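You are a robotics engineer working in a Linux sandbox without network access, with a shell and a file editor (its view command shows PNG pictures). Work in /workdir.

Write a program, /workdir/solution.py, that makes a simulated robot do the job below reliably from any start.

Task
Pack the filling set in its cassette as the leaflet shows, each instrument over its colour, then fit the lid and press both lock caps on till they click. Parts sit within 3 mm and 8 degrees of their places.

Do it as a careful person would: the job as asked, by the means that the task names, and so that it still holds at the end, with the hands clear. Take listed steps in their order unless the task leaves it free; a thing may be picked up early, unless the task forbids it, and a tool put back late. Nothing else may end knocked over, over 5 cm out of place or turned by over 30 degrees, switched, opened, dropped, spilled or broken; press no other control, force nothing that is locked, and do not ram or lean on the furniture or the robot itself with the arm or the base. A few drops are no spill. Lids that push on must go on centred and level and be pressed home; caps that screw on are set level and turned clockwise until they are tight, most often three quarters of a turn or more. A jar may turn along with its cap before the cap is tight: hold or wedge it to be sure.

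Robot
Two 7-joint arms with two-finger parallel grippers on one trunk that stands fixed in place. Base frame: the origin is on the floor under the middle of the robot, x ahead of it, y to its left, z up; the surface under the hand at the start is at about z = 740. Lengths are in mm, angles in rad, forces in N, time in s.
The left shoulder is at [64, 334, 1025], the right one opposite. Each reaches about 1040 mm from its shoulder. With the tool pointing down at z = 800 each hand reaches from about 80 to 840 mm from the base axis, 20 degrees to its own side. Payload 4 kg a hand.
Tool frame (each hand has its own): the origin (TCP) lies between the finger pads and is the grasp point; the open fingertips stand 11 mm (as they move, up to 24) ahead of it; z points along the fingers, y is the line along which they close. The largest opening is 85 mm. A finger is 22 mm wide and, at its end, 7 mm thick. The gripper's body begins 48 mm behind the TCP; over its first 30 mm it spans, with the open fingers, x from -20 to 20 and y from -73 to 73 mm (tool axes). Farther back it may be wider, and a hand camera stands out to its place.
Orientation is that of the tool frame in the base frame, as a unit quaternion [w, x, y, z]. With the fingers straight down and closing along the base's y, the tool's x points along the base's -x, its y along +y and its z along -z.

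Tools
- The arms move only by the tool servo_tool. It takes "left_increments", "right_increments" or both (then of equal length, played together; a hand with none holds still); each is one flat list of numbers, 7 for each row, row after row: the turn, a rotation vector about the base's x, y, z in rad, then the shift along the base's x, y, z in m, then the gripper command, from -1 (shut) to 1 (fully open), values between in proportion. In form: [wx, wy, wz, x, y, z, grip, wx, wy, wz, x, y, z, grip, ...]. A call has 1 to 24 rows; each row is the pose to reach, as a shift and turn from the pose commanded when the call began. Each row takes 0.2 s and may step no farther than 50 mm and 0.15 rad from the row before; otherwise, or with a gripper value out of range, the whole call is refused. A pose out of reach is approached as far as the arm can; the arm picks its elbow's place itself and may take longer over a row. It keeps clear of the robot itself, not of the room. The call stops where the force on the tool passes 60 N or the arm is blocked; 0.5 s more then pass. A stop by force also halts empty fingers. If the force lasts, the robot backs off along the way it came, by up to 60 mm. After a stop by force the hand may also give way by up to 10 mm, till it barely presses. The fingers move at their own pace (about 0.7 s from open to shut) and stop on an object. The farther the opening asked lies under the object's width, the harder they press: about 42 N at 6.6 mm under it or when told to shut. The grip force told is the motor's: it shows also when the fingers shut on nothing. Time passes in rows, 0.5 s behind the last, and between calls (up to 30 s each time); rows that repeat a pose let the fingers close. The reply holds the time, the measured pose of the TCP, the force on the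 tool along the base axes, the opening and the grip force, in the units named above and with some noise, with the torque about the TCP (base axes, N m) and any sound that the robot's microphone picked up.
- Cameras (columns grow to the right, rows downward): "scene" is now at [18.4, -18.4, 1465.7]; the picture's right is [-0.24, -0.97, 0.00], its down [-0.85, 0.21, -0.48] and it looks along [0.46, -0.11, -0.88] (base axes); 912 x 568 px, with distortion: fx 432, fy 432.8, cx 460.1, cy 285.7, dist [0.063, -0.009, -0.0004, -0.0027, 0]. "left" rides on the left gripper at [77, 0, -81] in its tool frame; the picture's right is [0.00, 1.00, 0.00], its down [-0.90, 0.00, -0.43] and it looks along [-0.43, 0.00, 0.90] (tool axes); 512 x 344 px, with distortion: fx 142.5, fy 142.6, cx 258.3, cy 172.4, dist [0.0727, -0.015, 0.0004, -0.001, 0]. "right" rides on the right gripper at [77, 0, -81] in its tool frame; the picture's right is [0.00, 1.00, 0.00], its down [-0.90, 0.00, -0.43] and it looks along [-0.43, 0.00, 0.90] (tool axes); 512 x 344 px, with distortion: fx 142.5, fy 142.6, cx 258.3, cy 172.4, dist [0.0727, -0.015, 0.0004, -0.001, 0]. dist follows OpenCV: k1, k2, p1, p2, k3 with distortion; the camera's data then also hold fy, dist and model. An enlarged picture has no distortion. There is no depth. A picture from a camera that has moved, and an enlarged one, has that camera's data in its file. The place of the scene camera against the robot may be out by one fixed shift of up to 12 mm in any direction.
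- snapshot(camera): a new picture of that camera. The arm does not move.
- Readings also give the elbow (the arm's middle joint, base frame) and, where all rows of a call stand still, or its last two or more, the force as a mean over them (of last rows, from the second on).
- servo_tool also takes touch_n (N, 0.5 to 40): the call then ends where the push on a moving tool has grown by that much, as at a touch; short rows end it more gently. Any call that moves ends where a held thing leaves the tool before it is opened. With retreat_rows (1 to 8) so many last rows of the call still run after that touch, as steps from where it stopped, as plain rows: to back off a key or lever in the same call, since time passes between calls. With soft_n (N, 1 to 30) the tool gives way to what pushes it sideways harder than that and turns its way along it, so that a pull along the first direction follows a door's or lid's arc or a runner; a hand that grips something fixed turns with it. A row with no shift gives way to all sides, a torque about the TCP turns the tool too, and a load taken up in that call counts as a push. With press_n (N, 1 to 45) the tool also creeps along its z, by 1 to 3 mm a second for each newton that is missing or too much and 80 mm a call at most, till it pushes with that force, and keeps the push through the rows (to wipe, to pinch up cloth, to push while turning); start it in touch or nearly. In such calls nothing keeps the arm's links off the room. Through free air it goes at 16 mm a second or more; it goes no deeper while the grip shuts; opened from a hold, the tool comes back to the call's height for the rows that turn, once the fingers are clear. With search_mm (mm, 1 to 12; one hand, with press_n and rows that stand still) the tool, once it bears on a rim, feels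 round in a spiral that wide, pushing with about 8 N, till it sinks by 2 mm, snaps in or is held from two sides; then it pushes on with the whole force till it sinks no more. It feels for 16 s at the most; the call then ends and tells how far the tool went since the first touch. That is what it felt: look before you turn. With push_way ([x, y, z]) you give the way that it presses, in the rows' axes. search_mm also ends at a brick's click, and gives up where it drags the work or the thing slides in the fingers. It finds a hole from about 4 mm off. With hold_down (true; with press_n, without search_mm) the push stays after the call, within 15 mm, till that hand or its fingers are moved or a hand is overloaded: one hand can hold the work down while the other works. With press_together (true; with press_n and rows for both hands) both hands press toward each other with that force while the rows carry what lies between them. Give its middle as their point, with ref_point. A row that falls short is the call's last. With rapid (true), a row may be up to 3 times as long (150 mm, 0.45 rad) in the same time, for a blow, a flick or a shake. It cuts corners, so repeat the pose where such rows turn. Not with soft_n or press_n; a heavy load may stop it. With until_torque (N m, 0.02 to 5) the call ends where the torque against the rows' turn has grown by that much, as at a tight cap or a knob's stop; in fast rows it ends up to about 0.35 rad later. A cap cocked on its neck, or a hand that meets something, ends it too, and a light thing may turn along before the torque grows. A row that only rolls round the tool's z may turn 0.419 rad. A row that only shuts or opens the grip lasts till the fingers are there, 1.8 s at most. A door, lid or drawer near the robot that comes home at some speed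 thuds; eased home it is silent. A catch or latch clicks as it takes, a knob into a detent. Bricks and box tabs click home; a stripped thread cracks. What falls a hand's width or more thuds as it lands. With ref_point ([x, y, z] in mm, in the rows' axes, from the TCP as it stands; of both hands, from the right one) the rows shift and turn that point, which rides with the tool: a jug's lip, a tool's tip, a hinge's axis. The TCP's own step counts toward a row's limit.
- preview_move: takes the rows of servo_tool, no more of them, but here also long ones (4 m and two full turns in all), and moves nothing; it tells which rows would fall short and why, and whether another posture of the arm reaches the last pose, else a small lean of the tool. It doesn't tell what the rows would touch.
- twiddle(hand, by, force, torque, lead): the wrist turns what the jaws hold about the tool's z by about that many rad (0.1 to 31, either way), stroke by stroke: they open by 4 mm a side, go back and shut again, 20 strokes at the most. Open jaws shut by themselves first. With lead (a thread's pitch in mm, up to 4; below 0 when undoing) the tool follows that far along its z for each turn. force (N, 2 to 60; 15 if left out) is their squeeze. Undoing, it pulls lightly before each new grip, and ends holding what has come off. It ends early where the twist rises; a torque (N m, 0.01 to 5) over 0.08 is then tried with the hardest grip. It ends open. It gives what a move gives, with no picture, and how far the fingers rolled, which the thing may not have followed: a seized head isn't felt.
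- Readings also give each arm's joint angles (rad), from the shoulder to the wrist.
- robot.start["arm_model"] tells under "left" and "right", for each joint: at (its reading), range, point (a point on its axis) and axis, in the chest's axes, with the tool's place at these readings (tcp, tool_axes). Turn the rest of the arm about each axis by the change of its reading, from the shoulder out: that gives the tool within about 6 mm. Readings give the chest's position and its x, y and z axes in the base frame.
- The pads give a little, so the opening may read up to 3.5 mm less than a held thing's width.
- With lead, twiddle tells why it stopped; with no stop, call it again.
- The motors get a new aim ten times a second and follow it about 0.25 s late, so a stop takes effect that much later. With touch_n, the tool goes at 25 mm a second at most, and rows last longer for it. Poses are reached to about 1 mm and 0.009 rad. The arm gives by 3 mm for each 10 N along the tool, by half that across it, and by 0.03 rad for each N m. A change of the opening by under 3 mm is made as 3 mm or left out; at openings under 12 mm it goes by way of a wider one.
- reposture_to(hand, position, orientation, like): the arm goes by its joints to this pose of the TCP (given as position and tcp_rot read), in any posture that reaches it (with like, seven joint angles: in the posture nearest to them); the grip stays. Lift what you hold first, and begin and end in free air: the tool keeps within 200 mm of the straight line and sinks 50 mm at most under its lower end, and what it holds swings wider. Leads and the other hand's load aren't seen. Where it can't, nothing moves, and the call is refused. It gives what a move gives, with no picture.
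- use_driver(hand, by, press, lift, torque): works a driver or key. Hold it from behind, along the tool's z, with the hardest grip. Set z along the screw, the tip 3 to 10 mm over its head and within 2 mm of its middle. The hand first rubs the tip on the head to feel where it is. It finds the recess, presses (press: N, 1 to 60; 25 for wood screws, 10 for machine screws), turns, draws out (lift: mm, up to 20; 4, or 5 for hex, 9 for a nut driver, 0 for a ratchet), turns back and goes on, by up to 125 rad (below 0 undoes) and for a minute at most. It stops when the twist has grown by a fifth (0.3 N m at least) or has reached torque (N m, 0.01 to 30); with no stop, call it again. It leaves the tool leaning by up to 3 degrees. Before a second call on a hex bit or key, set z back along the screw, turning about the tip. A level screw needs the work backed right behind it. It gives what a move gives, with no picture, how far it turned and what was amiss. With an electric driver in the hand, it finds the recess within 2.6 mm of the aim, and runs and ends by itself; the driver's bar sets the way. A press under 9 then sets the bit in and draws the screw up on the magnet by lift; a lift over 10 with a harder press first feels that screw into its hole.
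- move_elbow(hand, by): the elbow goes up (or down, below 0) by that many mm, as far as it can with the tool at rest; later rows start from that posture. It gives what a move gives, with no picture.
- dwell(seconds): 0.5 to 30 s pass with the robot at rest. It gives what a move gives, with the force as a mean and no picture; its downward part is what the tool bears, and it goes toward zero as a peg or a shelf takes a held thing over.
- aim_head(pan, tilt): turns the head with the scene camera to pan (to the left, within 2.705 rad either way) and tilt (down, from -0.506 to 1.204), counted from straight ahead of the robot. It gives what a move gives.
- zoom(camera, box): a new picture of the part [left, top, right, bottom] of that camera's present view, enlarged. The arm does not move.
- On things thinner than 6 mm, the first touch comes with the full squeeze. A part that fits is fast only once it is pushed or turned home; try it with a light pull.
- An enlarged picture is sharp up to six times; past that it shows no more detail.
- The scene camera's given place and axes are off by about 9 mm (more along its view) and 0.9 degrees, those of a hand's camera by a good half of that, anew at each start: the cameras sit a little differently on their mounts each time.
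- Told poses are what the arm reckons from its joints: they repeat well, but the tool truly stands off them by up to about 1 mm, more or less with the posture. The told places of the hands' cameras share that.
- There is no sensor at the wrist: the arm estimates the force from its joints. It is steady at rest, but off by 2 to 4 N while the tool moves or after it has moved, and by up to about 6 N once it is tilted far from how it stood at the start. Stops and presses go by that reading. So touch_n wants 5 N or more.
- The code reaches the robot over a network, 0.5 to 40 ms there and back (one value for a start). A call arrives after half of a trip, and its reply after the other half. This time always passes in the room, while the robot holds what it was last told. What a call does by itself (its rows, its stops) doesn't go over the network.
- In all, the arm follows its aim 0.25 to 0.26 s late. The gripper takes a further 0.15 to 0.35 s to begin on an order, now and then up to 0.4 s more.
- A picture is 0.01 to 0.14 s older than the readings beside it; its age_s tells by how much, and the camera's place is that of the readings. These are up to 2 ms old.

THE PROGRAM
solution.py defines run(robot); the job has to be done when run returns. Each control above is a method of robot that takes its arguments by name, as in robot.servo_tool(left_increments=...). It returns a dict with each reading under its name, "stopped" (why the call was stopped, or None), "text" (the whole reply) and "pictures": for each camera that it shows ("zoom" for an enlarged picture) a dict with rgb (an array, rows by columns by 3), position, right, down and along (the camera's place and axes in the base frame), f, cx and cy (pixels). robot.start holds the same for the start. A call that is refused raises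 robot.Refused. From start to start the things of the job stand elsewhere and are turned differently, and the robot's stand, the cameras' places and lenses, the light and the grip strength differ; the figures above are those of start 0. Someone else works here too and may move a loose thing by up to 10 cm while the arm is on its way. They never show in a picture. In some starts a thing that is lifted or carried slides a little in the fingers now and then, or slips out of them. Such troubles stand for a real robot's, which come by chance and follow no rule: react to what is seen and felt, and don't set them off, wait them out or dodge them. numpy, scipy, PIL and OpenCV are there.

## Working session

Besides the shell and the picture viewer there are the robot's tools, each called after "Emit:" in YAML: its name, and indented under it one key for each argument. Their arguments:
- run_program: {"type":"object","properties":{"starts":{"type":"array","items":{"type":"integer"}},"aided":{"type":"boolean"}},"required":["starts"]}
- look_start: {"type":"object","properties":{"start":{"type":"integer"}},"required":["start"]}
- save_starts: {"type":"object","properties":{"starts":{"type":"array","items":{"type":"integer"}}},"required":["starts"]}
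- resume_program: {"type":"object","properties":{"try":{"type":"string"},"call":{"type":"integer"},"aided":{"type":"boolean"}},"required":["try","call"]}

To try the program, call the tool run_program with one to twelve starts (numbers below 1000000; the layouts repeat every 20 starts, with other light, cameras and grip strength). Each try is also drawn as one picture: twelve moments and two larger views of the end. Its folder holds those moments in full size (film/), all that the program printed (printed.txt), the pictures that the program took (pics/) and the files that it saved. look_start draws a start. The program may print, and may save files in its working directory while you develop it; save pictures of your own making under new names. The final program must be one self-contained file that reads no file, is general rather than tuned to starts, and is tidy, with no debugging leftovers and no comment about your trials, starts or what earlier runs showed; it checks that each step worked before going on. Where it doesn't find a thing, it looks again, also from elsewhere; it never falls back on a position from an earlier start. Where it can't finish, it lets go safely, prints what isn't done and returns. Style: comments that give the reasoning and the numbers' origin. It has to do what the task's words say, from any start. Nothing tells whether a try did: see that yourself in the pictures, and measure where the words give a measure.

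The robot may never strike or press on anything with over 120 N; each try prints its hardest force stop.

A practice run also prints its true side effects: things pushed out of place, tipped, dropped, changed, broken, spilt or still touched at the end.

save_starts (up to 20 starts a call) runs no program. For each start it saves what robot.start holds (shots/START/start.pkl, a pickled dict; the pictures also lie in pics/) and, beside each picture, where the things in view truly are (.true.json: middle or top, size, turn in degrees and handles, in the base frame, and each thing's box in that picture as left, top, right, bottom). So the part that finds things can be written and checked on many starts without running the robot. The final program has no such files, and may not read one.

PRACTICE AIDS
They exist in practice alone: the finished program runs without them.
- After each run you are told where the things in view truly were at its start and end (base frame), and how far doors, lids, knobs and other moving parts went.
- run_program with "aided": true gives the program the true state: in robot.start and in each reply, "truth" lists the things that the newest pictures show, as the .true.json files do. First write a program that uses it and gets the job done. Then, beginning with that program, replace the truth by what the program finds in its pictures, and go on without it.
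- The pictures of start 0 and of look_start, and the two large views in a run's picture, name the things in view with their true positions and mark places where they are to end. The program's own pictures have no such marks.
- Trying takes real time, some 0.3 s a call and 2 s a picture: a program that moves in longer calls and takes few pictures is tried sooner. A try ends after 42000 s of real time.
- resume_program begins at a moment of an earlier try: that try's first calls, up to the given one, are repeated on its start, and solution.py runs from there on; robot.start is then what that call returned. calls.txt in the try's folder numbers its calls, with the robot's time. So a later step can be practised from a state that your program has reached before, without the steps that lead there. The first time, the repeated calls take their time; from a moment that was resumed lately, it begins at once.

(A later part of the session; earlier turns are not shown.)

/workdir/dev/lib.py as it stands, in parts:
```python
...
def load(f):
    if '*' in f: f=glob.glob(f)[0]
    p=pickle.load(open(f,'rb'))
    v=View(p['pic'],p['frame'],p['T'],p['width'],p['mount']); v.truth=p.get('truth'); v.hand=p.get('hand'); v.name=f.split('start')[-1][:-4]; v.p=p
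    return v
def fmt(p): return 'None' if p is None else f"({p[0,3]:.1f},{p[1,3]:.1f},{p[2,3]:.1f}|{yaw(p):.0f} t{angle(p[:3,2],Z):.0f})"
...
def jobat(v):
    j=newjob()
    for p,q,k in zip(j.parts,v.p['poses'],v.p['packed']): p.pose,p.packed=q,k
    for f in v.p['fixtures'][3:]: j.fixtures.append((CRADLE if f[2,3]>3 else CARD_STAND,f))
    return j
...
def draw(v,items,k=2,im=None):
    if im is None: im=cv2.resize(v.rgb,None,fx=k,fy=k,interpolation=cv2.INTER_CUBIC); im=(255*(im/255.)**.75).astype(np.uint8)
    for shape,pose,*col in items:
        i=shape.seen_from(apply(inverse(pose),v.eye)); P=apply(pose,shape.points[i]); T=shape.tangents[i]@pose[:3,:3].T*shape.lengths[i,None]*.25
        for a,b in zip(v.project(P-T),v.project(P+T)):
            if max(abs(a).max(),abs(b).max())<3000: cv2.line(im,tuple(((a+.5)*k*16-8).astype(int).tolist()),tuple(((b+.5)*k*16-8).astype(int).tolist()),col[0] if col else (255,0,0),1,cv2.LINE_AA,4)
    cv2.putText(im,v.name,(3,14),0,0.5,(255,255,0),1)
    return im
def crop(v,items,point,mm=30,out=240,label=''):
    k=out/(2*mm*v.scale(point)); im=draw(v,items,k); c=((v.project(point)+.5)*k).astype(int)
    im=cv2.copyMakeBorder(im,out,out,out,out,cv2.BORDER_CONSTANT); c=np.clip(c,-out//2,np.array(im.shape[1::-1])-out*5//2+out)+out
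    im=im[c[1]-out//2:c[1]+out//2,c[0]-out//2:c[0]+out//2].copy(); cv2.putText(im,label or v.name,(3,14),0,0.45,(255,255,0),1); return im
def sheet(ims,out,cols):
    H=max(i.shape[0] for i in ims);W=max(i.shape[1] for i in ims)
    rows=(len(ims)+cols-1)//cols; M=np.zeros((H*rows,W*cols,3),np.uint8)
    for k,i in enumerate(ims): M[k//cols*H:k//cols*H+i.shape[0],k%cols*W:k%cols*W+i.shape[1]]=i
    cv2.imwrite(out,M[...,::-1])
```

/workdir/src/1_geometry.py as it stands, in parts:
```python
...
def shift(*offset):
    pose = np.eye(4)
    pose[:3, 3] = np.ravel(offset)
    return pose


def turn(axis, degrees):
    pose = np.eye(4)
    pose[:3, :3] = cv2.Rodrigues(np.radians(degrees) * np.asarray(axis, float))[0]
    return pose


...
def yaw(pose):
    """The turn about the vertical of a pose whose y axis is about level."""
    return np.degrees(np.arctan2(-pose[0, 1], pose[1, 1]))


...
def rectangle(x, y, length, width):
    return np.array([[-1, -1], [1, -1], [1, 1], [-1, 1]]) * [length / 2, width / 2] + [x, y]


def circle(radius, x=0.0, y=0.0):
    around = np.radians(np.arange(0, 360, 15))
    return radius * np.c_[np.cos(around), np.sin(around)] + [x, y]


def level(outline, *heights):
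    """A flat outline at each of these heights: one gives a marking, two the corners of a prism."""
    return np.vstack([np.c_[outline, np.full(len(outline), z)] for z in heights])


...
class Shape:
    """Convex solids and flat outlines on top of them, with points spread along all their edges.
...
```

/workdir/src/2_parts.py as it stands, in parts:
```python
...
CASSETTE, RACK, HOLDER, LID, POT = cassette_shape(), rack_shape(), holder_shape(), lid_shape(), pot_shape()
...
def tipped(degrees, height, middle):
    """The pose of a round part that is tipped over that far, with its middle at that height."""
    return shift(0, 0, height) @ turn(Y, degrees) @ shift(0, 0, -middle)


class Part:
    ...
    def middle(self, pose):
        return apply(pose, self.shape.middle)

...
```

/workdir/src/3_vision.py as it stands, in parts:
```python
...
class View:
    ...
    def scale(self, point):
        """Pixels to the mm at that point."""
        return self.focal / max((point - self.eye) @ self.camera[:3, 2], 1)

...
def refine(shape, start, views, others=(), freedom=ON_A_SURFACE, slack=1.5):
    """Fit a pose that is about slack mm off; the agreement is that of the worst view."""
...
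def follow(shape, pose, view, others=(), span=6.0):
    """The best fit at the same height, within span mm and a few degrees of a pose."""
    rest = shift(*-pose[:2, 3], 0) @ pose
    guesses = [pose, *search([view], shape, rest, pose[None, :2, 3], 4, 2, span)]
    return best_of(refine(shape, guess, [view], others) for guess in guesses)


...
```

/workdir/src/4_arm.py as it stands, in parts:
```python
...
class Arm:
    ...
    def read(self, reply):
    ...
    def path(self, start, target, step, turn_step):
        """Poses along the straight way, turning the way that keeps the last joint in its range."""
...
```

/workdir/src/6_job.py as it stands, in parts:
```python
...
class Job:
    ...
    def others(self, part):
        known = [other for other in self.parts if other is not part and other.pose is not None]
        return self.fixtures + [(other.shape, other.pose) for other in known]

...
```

View /workdir/runs/013_start60/film.png

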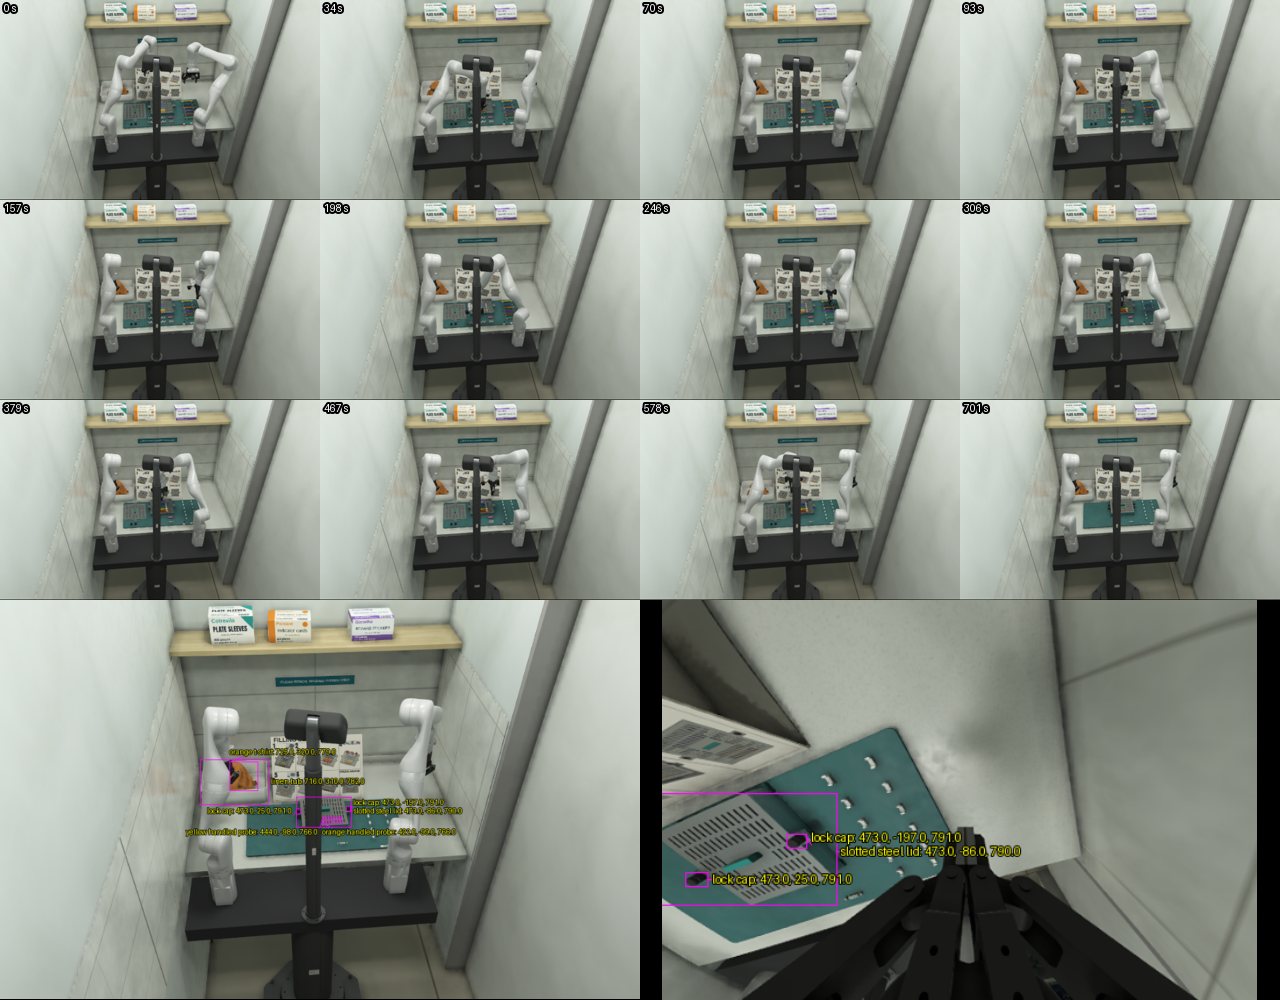

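```bash
cd /workdir && grep -A40 "inspect \[ -70. -250" runs/013_start70/log.txt | grep -v "instrument\|rack\|card\|lid \|holder" | cut -c1-150 | head -24; tail -22 runs/013_start70/log.txt | cut -c1-150; echo; grep -A28 "packed pot" runs/013_start72/log.txt | cut -c1-200; for s in 60 72; do grep "follow" runs/013_start$s/log.txt | awk '{for(i=1;i<=NF;i++) if($i=="follow") printf "%s ", $(i+2)}'; echo; done
```

```text
[  67  105.0] inspect [ -70. -250.    0.] () right
[  67  105.0]    spot #17 pot ['0.43(-185.6,200.2,5.8|-49.0 t32)', '0.31(-120.4,110.3,11.0|-169.2 t90)']
[  67  105.0]    spot #17 pot ['0.39(-185.6,271.0,5.8|-16.3 t32)', '0.38(-185.9,200.7,5.8|8.5 t32)']
[  67  105.0]    spot #17 pot ['0.45(-261.1,-125.7,1.0|4.0 t90)', '0.21(-173.8,-75.6,5.8|110.0 t32)']
[  67  105.0]    spot #17 pot ['0.34(-203.8,-266.4,1.0|-166.7 t90)', '0.34(-204.0,-314.2,1.0|177.5 t90)']
[  67  105.0]    spot #17 lock cap ['0.79(-185.8,200.3,0.0|-1.3 t0)', '0.35(99.5,109.5,-1.0|3.6 t90)']
[  67  105.0]    spot #17 lock cap ['0.78(-185.4,269.9,0.0|0.5 t0)', '0.67(-185.0,199.8,0.0|-0.2 t0)']
[  67  105.0]    spot #17 lock cap ['0.38(-235.2,-124.8,-10.0|-0.2 t0)', '0.36(-200.6,-223.2,0.0|0.1 t0)']
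[  67  105.0]    spot #17 lock cap ['0.33(-200.7,-313.3,0.0|-8.8 t0)', '0.31(-99.2,-196.8,9.0|-177.5 t90)']
[  67  105.0]    spot #17 lock cap ['0.40(-180.2,-8.2,0.0|-8.0 t0)', '0.38(-135.9,0.5,9.0|-92.4 t90)']
[  67  105.0]    spot #17 lock cap ['0.79(-185.4,269.9,0.0|-2.2 t0)', '0.39(119.6,179.5,-10.0|-0.2 t0)']
[  67  105.0]    spot #17 lock cap ['0.38(-235.2,-124.8,-10.0|-0.2 t0)', '0.36(-200.6,-223.2,0.0|0.1 t0)']
[  67  105.0]    spot #17 lock cap ['0.33(-200.7,-313.3,0.0|-8.8 t0)', '0.31(-99.2,-196.8,9.0|-177.5 t90)']
[  71  138.9] inspect [-247.05 -124.73    0.  ] () right
[  75  144.8] inspect [-70. -70.   0.] () right
[  75  144.8]    spot #21 pot ['0.45(-261.8,-125.8,1.0|4.2 t90)', '0.30(-184.3,-76.0,5.8|18.9 t32)']
[  79  151.9] inspect [-247.73 -124.79    1.  ] (np.float64(42.06135435222376),) right
[  79  151.9]    spot #23 pot ['0.39(-246.4,-123.0,-10.0|-12.4 t0)', '0.14(-239.3,-107.7,1.0|-68.9 t90)']
[  83  156.7] inspect [ -70. -250.    0.] () right
[  83  156.7]    spot #25 pot ['0.36(-204.3,-314.0,1.0|-179.4 t90)', '0.35(-203.7,-285.6,1.0|-178.8 t90)']
[  87  163.7] inspect [-218.43 -314.11    1.  ] (np.float64(42.06135435222376),) right
[  91  169.1] inspect [-217.84 -285.89    1.  ] (np.float64(42.06135435222376),) right
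[  96  179.7] inspect [-70.  70.   0.] () left
[ 100  187.2] inspect [-70. 250.   0.] () left
[  67  105.0]    spot #17 lock cap ['0.79(-185.8,200.3,0.0|-1.3 t0)', '0.35(99.5,109.5,-1.0|3.6 t90)']
[  67  105.0]    spot #17 lock cap ['0.78(-185.4,269.9,0.0|0.5 t0)', '0.67(-185.0,199.8,0.0|-0.2 t0)']
[  67  105.0]    spot #17 lock cap ['0.38(-235.2,-124.8,-10.0|-0.2 t0)', '0.36(-200.6,-223.2,0.0|0.1 t0)']
[  67  105.0]    spot #17 lock cap ['0.33(-200.7,-313.3,0.0|-8.8 t0)', '0.31(-99.2,-196.8,9.0|-177.5 t90)']
[  67  105.0]    spot #17 lock cap ['0.40(-180.2,-8.2,0.0|-8.0 t0)', '0.38(-135.9,0.5,9.0|-92.4 t90)']
[  67  105.0]    spot #17 lock cap ['0.79(-185.4,269.9,0.0|-2.2 t0)', '0.39(119.6,179.5,-10.0|-0.2 t0)']
[  67  105.0]    spot #17 lock cap ['0.38(-235.2,-124.8,-10.0|-0.2 t0)', '0.36(-200.6,-223.2,0.0|0.1 t0)']
[  67  105.0]    spot #17 lock cap ['0.33(-200.7,-313.3,0.0|-8.8 t0)', '0.31(-99.2,-196.8,9.0|-177.5 t90)']
[  71  138.9] inspect [-247.05 -124.73    0.  ] () right
[  75  144.8] inspect [-70. -70.   0.] () right
[  75  144.8]    spot #21 pot ['0.45(-261.8,-125.8,1.0|4.2 t90)', '0.30(-184.3,-76.0,5.8|18.9 t32)']
[  79  151.9] inspect [-247.73 -124.79    1.  ] (np.float64(42.06135435222376),) right
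[  79  151.9]    spot #23 pot ['0.39(-246.4,-123.0,-10.0|-12.4 t0)', '0.14(-239.3,-107.7,1.0|-68.9 t90)']
[  83  156.7] inspect [ -70. -250.    0.] () right
[  83  156.7]    spot #25 pot ['0.36(-204.3,-314.0,1.0|-179.4 t90)', '0.35(-203.7,-285.6,1.0|-178.8 t90)']
[  87  163.7] inspect [-218.43 -314.11    1.  ] (np.float64(42.06135435222376),) right
[  91  169.1] inspect [-217.84 -285.89    1.  ] (np.float64(42.06135435222376),) right
[  96  179.7] inspect [-70.  70.   0.] () left
[ 100  187.2] inspect [-70. 250.   0.] () left
[ 100  187.2]    spot #33 pot ['0.38(-185.7,271.0,5.8|-19.3 t32)', '0.31(106.0,174.7,1.0|7.7 t90)']
[ 104  194.9] inspect [-178.63  268.52   17.78] (np.float64(42.06135435222376),) left
[ 106  200.6] end 329s

[ 432  517.6] packed pot (76.4,-64.8,2.5|-0.0 t0)
[ 433  517.6] plan bur holder left (-133.5,-65.1,0.0|-90.3 t0) (77.0,56.0,2.5|-90.0 t0) w 40 lean 0 0
[ 435  521.6]    follow #79 0.40 (-133.5,-65.1,0.0|-90.3 t0) -> (-132.4,-65.6,0.0|-88.7 t0)
[ 435  521.6]      true [([-133, -65, 12], -90.0, 0)]
[ 436  522.8] TAKE FAILED bur holder
[ 441  531.2] inspect [-133.47  -65.09    0.  ] () right
[ 441  531.2]    spot #81 bur holder ['0.59(-132.0,-65.7,0.0|-89.9 t0)']
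[ 441  531.2] FIND bur holder (-132.0,-65.7,0.0|-89.9 t0) [([-133, -65, 12], -90.0, 0)]
[ 442  531.2] plan bur holder right (-132.0,-65.7,0.0|90.1 t0) (77.0,56.0,2.5|90.0 t0) w 40 lean 0 0
[ 444  536.7]    follow #82 0.41 (-132.0,-65.7,0.0|90.1 t0) -> (-131.9,-66.1,0.0|90.3 t0)
[ 444  536.7]      true [([-133, -65, 12], -90.0, 0)]
[ 445  537.9] TAKE FAILED bur holder
[ 449  542.5] inspect [-131.98  -65.67    0.  ] () right
[ 449  542.5]    spot #84 bur holder ['0.61(-132.2,-65.6,0.0|-89.9 t0)', '0.00(-81.4,-63.2,2.5|-89.9 t0)']
[ 449  542.5] FIND bur holder (-132.2,-65.6,0.0|-89.9 t0) [([-133, -65, 12], -90.0, 0)]
[ 450  542.5] plan bur holder right (-132.2,-65.6,0.0|90.1 t0) (77.0,56.0,2.5|90.0 t0) w 40 lean 0 0
[ 452  549.1]    follow #85 0.37 (-132.2,-65.6,0.0|90.1 t0) -> (-131.6,-66.2,0.0|90.3 t0)
[ 452  549.1]      true [([-133, -65, 12], -90.0, 0)]
[ 453  550.3] TAKE FAILED bur holder
[ 457  554.9] inspect [-132.17  -65.61    0.  ] () right
[ 457  554.9]    spot #87 bur holder ['0.60(-132.3,-65.7,0.0|-90.0 t0)']
[ 457  554.9] FIND bur holder (-132.3,-65.7,0.0|-90.0 t0) [([-133, -65, 12], -90.0, 0)]
[ 458  554.9] plan bur holder right (-132.3,-65.7,0.0|90.0 t0) (77.0,56.0,2.5|90.0 t0) w 40 lean 0 0
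[ 460  560.5]    follow #88 0.38 (-132.3,-65.7,0.0|90.0 t0) -> (-131.8,-66.0,0.0|90.6 t0)
[ 460  560.5]      true [([-133, -65, 12], -90.0, 0)]
[ 461  561.8] TAKE FAILED bur holder
[ 465  566.4] inspect [-132.28  -65.66    0.  ] () right
[ 465  566.4]    spot #90 bur holder ['0.62(-132.1,-65.7,0.0|-89.9 t0)']
[ 465  566.4] FIND bur holder (-132.1,-65.7,0.0|-89.9 t0) [([-133, -65, 12], -90.0, 0)]
0.70 0.70 0.73 0.56 0.70 0.71 0.73 0.54 0.68 0.71 0.76 0.63 0.54 0.52 0.74 0.62 0.58 0.57 0.73 0.59 0.68 0.63 0.72 0.59 0.63 0.58 0.66 0.59 0.61 0.57 0.67 0.49 0.61 0.64 0.68 0.64 0.58 0.67 0.69 0.81 0.84 0.77 0.66 0.45 0.44 0.75 0.54 0.94 0.94 0.90 0.83 0.79 0.67 0.82 0.72 0.80 0.71 0.66 
0.75 0.75 0.73 0.54 0.74 0.74 0.76 0.52 0.70 0.73 0.83 0.70 0.61 0.63 0.83 0.69 0.68 0.62 0.78 0.64 0.70 0.68 0.74 0.57 0.68 0.61 0.72 0.64 0.67 0.60 0.74 0.56 0.64 0.63 0.71 0.73 0.72 0.72 0.53 0.65 0.77 0.60 0.69 0.40 0.41 0.37 0.38 0.38 0.39 0.38 0.38 0.39 0.39 
```

```bash
cd /workdir && cat > dev/t_a.py <<'EOF'
exec(open('/workdir/dev/lib.py').read())
ims=[]
for n in (18,19,22,23):
    v=load(f'runs/013_start70/{n:03d}_*.pkl'); j=jobat(v); pot=j.parts[9]
    pose=shift(-235.8,-124,-10)@turn(Z,184)@tipped(90,11,14)@shift(0,0,14)
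    pose=shift(-235.8,-124,1)@turn(Z,184)@turn(Y,90)
    f=refine(POT,pose,[v],j.others(pot),slack=2); print(n,f.agreement,fmt(f.pose),v.eye,v.scale(pose[:3,3]))
    ims.append(crop(v,[(POT,f.pose)] if n in(19,23) else [],np.array([-248,-125,1.]),26,300))
for s,n in ((72,79),(72,82),(60,77),(60,78)):
    v=load(f'runs/013_start{s}/{n:03d}_*.pkl'); print(v.name); j=jobat(v); p=j.parts[10]
    f=follow(HOLDER,p.pose,v,j.others(p)); print(f.agreement,fmt(f.pose))
    ims.append(crop(v,[],p.middle(p.pose),30,300)); ims.append(crop(v,[(HOLDER,f.pose)],p.middle(p.pose),30,300))
sheet(ims,'pics/a.png',4)
EOF
OMP_NUM_THREADS=1 python dev/t_a.py; ls runs/013_start60/*bur*
```

```text
18 0.5433137684921752 (-235.9,-124.2,1.0|-177 t90) [-118.64   30.36  279.08] 1.039944104912812
19 0.6147820400639316 (-235.6,-123.9,1.0|-176 t90) [-58.31 -30.2  279.08] 1.1132298872779676
22 0.6205027885206923 (-235.3,-124.1,1.0|-177 t90) [-148.94   -9.32  201.57] 2.517262222761476
23 0.6683086916056227 (-235.3,-123.9,1.0|-176 t90) [-112.15  -46.13  200.67] 2.7318916200421954
72/079_sight_bur
0.4023806500117184 (-132.4,-65.6,0.0|-89 t0)
72/082_sight_bur
0.41128502851890686 (-131.9,-66.1,0.0|-90 t0)
60/077_sight_bur
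0.4514701935161466 (-132.2,-65.2,0.0|-90 t0)
60/078_sight_bur
0.4427699121191583 (-132.3,-65.2,0.0|-90 t0)
runs/013_start60/077_sight_bur.pkl
runs/013_start60/078_sight_bur.pkl
runs/013_start60/079_refit_bur.pkl
runs/013_start60/080_sight_bur.pkl
```

View /workdir/pics/a.png

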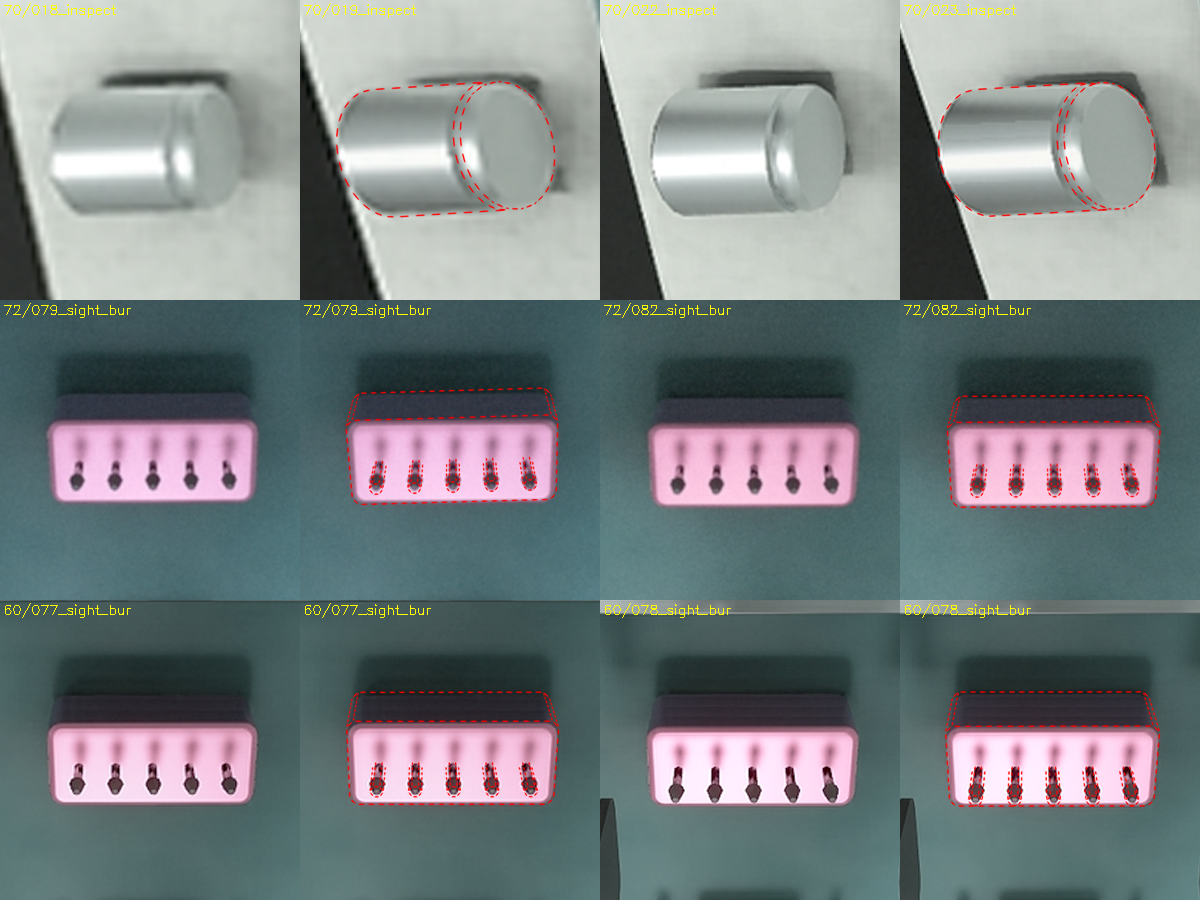

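```bash
cd /workdir && cat > dev/t_a.py <<'EOF'
exec(open('/workdir/dev/lib.py').read())
def variant(k):
    outline=np.vstack([rectangle(0,0,40,15.5),rectangle(0,0,37.5,18)]); xs=(-14,-7,0,7,14)
    if k==0: return HOLDER
    if k==1: return Shape([level(outline,0,14)],pitch=2)
    if k==2: return Shape([level(outline,0,14),*[level(circle(1.0,x),13,25) for x in xs]],pitch=2)
    if k==3: return Shape([level(outline,0,14),*[np.vstack([level(circle(.8,x),13),level(circle(1.3,x),22),[[x,0,25]]]) for x in xs]],pitch=2)
    inner=np.vstack([rectangle(0,0,38,14.5),rectangle(0,0,36.5,16)])
    if k==4: return Shape([np.vstack([level(outline,0,13),level(inner,14)]),*[np.vstack([level(circle(.8,x),13),level(circle(1.3,x),22),[[x,0,25]]]) for x in xs]],pitch=2)
    if k==5: return Shape([level(outline,0,13.3),*[np.vstack([level(circle(.8,x),13),level(circle(1.3,x),22),[[x,0,25]]]) for x in xs]],pitch=2)
    if k==6: return Shape([level(outline*[39.4/40,17.4/18],0,13.7),*[np.vstack([level(circle(.8,x),13),level(circle(1.3,x),22),[[x,0,25]]]) for x in xs]],pitch=2)
    if k==7: return Shape([level(outline,1,13.3),*[np.vstack([level(circle(.8,x),13),level(circle(1.3,x),22),[[x,0,25]]]) for x in xs]],pitch=2)
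vs=[load(f'runs/013_start{s}/{n:03d}_*.pkl') for s,n in ((72,79),(72,82),(72,85),(60,77),(60,78),(60,80),(60,14),(72,14),(70,15))]
for k in range(8):
    sh=variant(k); o=[]
    for v in vs:
        j=jobat(v); p=j.parts[10]; pose=p.seat if '080' in v.name else shift(-133,-65,0)@turn(Z,-90)
        f=follow(sh,pose,v,j.others(p)); o.append(f"{f.agreement:.2f}({f.pose[0,3]-pose[0,3]:.1f},{f.pose[1,3]-pose[1,3]:.1f},{yaw(f.pose)+90:.1f})")
    print(k,*o)
EOF
OMP_NUM_THREADS=1 python dev/t_a.py; grep -A12 "plan bur" runs/013_start60/log.txt | cut -c1-140; grep -A58 "plan card" runs/013_start60/log.txt | grep -v "spot\|true" | cut -c1-140 | head -60
```

```text
0 0.40(0.6,-0.6,1.3) 0.41(1.1,-1.2,0.1) 0.37(1.4,-1.2,0.3) 0.45(0.9,-0.2,-0.2) 0.44(0.7,-0.2,0.0) 0.54(0.1,-0.7,-0.2) 0.61(0.1,-0.1,-0.0) 0.64(-0.6,-0.2,-0.3) 0.58(-0.0,-0.0,-0.1)
1 0.42(0.4,-0.6,0.4) 0.51(1.0,-1.1,0.3) 0.46(1.2,-1.2,0.7) 0.52(0.8,-0.2,-0.0) 0.53(0.8,-0.1,-0.0) 0.86(0.1,-0.7,-0.3) 0.79(0.1,-0.3,0.1) 0.80(-0.7,-0.4,-0.2) 0.66(-0.1,-0.3,-0.0)
2 0.43(0.6,-0.6,1.2) 0.45(1.1,-1.1,0.3) 0.41(1.3,-1.2,1.0) 0.50(0.8,-0.2,-0.0) 0.52(0.7,-0.2,0.0) 0.65(0.1,-0.7,-0.2) 0.67(0.1,-0.1,-0.0) 0.71(-0.6,-0.3,-0.1) 0.60(0.0,-0.1,-0.2)
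3 0.54(0.3,-0.6,0.0) 0.58(1.0,-1.2,0.3) 0.55(1.2,-1.2,0.5) 0.61(0.7,-0.2,0.1) 0.57(0.7,-0.2,0.1) 0.64(-0.4,-0.7,0.9) 0.77(0.1,-0.1,0.1) 0.79(-0.6,-0.3,-0.1) 0.72(0.1,-0.0,-0.0)
4 0.58(0.0,-0.6,0.4) 0.65(0.7,-1.2,0.2) 0.65(1.0,-1.2,0.1) 0.68(0.3,-0.2,-0.0) 0.65(0.3,-0.2,-0.1) 0.54(-0.5,-0.7,-0.6) 0.71(-0.0,-0.1,0.1) 0.78(-0.7,-0.3,-0.1) 0.75(-0.1,0.1,-0.1)
5 0.57(0.2,-0.6,-0.0) 0.60(0.8,-1.2,0.2) 0.57(1.1,-1.2,0.1) 0.60(0.5,-0.2,-0.0) 0.59(0.4,-0.2,0.0) 0.66(-0.4,-0.7,-0.2) 0.75(-0.0,-0.1,0.1) 0.79(-0.7,-0.4,-0.1) 0.70(-0.1,0.0,0.0)
6 0.67(0.3,-0.6,-0.1) 0.69(1.0,-1.2,0.3) 0.68(1.3,-1.3,0.1) 0.71(0.7,-0.2,0.1) 0.64(0.7,-0.2,0.0) 0.63(-0.5,-0.6,-0.7) 0.76(0.1,-0.1,0.1) 0.83(-0.7,-0.3,-0.1) 0.79(-0.1,0.0,-0.1)
7 0.60(0.3,-0.6,0.2) 0.64(0.9,-1.2,0.2) 0.61(1.1,-1.2,0.0) 0.61(0.5,-0.2,-0.0) 0.57(0.5,-0.2,-0.1) 0.66(-0.4,-0.7,-0.2) 0.66(0.1,-0.0,0.0) 0.65(-0.8,-0.5,-0.3) 0.66(0.0,-0.0,0.0)
[ 460  534.9] plan bur holder left (-132.9,-65.0,0.0|-90.0 t0) (77.0,56.0,2.5|-90.0 t0) w 40 lean 0 0
[ 462  538.9]    follow #77 0.45 (-132.9,-65.0,0.0|-90.0 t0) -> (-132.2,-65.2,0.0|-90.0 t0)
[ 462  538.9]      true [([-133, -65, 12], -90.0, 0)]
[ 464  541.0]    follow #78 0.44 (-132.2,-65.2,0.0|-90.0 t0) -> (-132.3,-65.2,0.0|-90.0 t0)
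[ 464  541.0]      true [([-133, -65, 12], -90.0, 0)]
[ 466  544.7]    grip 0 40.0 32.6
[ 469  548.3]    follow #79 0.75 (0.0,0.0,0.0|-0.0 t0) -> (0.1,-0.6,0.0|-0.1 t0)
[ 469  548.3]      held (77.2,57.1,59.6|-89.9 t0) 40.0 [([77, 56, 71], -90.0, 0)]
[ 476  555.5]    feel 4.46 off [0.42 0.31] lag 2.5 F [-0.8, 2.8, 4.9] w 40.0
[ 484  561.9]    feel 4.96 off [0.02 0.11] lag 2.88 F [-1.6, 0.9, 5.3] w 40.0
[ 493  569.0]    feel 1.26 off [0.52 0.01] lag 1.3 F [2.8, 2.3, 0.7] w 40.0
[ 495  571.2]    grip 43.5 44.0 0.1
[ 498  573.6]    follow #80 0.54 (77.0,56.0,2.5|-90.0 t0) -> (77.1,55.3,2.5|-90.2 t0)
[ 287  362.6] plan card right (-185.3,-65.1,0.7|-89.7 t7) (77.0,-5.7,2.5|-90.0 t0) w 1.8 lean 7 0
[ 289  365.1]    follow #62 0.61 (-185.3,-65.1,0.7|-89.7 t7) -> (-184.7,-65.3,0.7|-90.0 t7)
[ 291  366.7]    follow #63 0.64 (-184.7,-65.3,0.7|-90.0 t7) -> (-184.9,-65.3,0.7|-89.9 t7)
[ 293  370.1]    grip 0 1.5 25.6
[ 296  373.7]    follow #64 0.68 (0.0,0.0,0.0|-0.0 t0) -> (0.2,0.2,0.0|-0.1 t0)
[ 296  373.7]      held (77.0,-6.1,60.2|-90.0 t0) 1.5 [([76, -6, 72], -90.0, 2)]
[ 301  379.4]    feel 8.92 off [0.62 0.11] lag 2.94 F [-0.7, -0.4, 6.4] w 1.5
[ 306  383.7]    feel 9.32 off [0.52 0.01] lag 1.4 F [-0.8, 0.5, 3.5] w 1.5
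[ 311  388.0]    feel 9.42 off [0.62 0.51] lag 1.44 F [-1.3, 1.0, 4.2] w 1.5
[ 316  392.3]    feel 9.42 off [0.43 0.61] lag 1.38 F [0.0, 1.0, 3.7] w 1.5
[ 321  396.6]    feel 9.12 off [0.22 0.51] lag 1.26 F [-0.5, 0.7, 4.4] w 1.5
[ 326  400.9]    feel 9.22 off [0.12 0.52] lag 1.24 F [-1.1, -0.5, 1.5] w 1.5
[ 332  406.0]    feel 9.12 off [0.62 0.31] lag 3.05 F [-0.9, 0.1, 7.1] w 1.5
[ 338  411.0]    feel 9.02 off [0.13 0.21] lag 3.07 F [0.9, -0.8, 7.5] w 1.5
[ 344  416.3]    feel 9.12 off [0.81 0.31] lag 3.08 F [-1.5, -0.1, 6.8] w 1.5
[ 345  417.4] LOWER FAILED card 1.5
[ 352  426.6]    feel 8.17 off [ 0.19 -0.05] lag 2.24 F [-0.5, 0.3, 6.1] w 1.5
[ 358  431.6]    feel 8.36 off [ 0.59 -0.05] lag 2.46 F [-1.7, 0.1, 7.5] w 1.5
[ 364  436.6]    feel 7.87 off [-0.22 -0.05] lag 1.82 F [-2.0, -0.8, 6.8] w 1.5
[ 370  441.6]    feel 8.03 off [-0.31 -0.05] lag 1.99 F [-0.9, -0.2, 6.7] w 1.5
[ 376  446.6]    feel 8.01 off [0.79 0.35] lag 1.95 F [-1.3, 1.1, 5.6] w 1.5
[ 382  451.7]    feel 8.36 off [-0.2   0.15] lag 2.28 F [0.3, 0.5, 6.2] w 1.5
[ 392  459.5]    feel -0.12 off [-0.22 -0.35] lag 1.8 F [-0.4, 0.5, 5.0] w 1.5
[ 394  461.8]    grip 5.3 4.8 0.0
[ 400  467.2] inspect [-185.32  -65.32    0.  ] () right
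[ 404  472.6] inspect [-186.5   -65.52   12.  ] (np.float64(46.65202069091936),) right
[ 404  472.6] FIND card (-184.7,-65.1,0.0|-90.0 t0) [([-187, -65, 12], -90.0, 8)]
[ 405  472.6] plan card right (-184.7,-65.1,0.0|-90.0 t0) (77.0,-5.7,2.5|-90.0 t0) w 1.8 lean 0 0
[ 407  474.6]    follow #69 0.64 (-184.7,-65.1,0.0|-90.0 t0) -> (-184.7,-65.4,0.0|-90.2 t0)
[ 409  476.1]    follow #70 0.58 (-184.7,-65.4,0.0|-90.2 t0) -> (-184.6,-65.7,0.0|-90.4 t0)
[ 411  479.2]    grip 0 1.5 25.7
[ 414  483.1]    follow #71 0.67 (0.0,0.0,0.0|-0.0 t0) -> (-0.1,-0.0,0.0|0.1 t0)
[ 414  483.1]      held (77.4,-6.1,59.7|-90.2 t0) 1.5 [([75, -6, 72], -90.0, 1)]
[ 419  488.6]    feel 8.12 off [-0.04 -0.06] lag 2.08 F [-1.8, 0.1, 4.5] w 1.5
[ 429  496.5]    feel 0.32 off [ 0.76 -0.16] lag 2.31 F [-1.2, 0.3, 5.8] w 1.5
[ 431  498.8]    grip 5.3 4.8 0.0
[ 434  501.2]    follow #72 0.69 (77.0,-5.7,2.5|-90.0 t0) -> (77.4,-5.8,2.5|-89.7 t0)
[ 434  501.2] packed card (77.4,-5.8,2.5|-89.7 t0)
[ 436  508.8] plan pot left (-216.3,-167.9,0.0|-60.0 t0) (77.0,-64.0,2.5|-0.0 t0) w 22 lean 0 0
[ 438  512.5]    follow #73 0.81 (-216.3,-167.9,0.0|-60.0 t0) -> (-217.3,-168.1,0.0|-43.8 t0)
[ 440  514.5]    follow #74 0.84 (-217.3,-168.1,0.0|-43.8 t0) -> (-217.5,-168.2,0.0|-29.2 t0)
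[ 442  517.8]    grip 0 21.6 32.6
[ 445  521.6]    follow #75 0.77 (0.0,0.0,0.0|-0.0 t0) -> (-1.1,0.1,0.0|-0.0 t0)
[ 445  521.6]      held (78.5,-63.4,60.2|0.3 t0) 21.6 [([77, -64, 72], -135.0, 1)]
[ 454  530.0]    feel 0.88 off [ 1.03 -0.22] lag 2.86 F [-0.7, 0.8, 5.6] w 21.6
[ 456  532.5]    grip 25.5 25.6 0.1
[ 459  534.9]    follow #76 0.66 (77.0,-64.0,2.5|-0.0 t0) -> (76.5,-64.7,2.5|0.5 t0)
[ 459  534.9] packed pot (76.5,-64.7,2.5|0.0 t0)
[ 460  534.9] plan bur holder left (-132.9,-65.0,0.0|-90.0 t0) (77.0,56.0,2.5|-90.0 t0) w 40 lean 0 0
[ 462  538.9]    follow #77 0.45 (-132.9,-65.0,0.0|-90.0 t0) -> (-132.2,-65.2,0.0|-90.0 t0)
[ 464  541.0]    follow #78 0.44 (-132.2,-65.2,0.0|-90.0 t0) -> (-132.3,-65.2,0.0|-90.0 t0)
[ 466  544.7]    grip 0 40.0 32.6
[ 469  548.3]    follow #79 0.75 (0.0,0.0,0.0|-0.0 t0) -> (0.1,-0.6,0.0|-0.1 t0)
[ 469  548.3]      held (77.2,57.1,59.6|-89.9 t0) 40.0 [([77, 56, 71], -90.0, 0)]
[ 476  555.5]    feel 4.46 off [0.42 0.31] lag 2.5 F [-0.8, 2.8, 4.9] w 40.0
[ 484  561.9]    feel 4.96 off [0.02 0.11] lag 2.88 F [-1.6, 0.9, 5.3] w 40.0
[ 493  569.0]    feel 1.26 off [0.52 0.01] lag 1.3 F [2.8, 2.3, 0.7] w 40.0
[ 495  571.2]    grip 43.5 44.0 0.1
[ 498  573.6]    follow #80 0.54 (77.0,56.0,2.5|-90.0 t0) -> (77.1,55.3,2.5|-90.2 t0)
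[ 498  573.6] packed bur holder (77.1,55.3,2.5|-90.2 t0)
```

```bash
cd /workdir && cat > dev/t_a.py <<'EOF'
exec(open('/workdir/dev/lib.py').read())
fs=sorted(glob.glob('runs/013_start60/*_refit*.pkl')); print([os.path.basename(f)[:12] for f in fs])
ims=[]
for k in (0,2,8,9,10,11,12,13):
    v=load(fs[k]); ims.append(draw(v,[],1.0))
sheet(ims,'pics/a.png',3)
EOF
OMP_NUM_THREADS=1 python dev/t_a.py
```

```text
['032_refit_no', '036_refit_no', '040_refit_re', '044_refit_or', '048_refit_ye', '052_refit_gr', '056_refit_bl', '060_refit_pu', '064_refit_ca', '071_refit_ca', '075_refit_po', '079_refit_bu', '088_refit_lo', '092_refit_lo']
```

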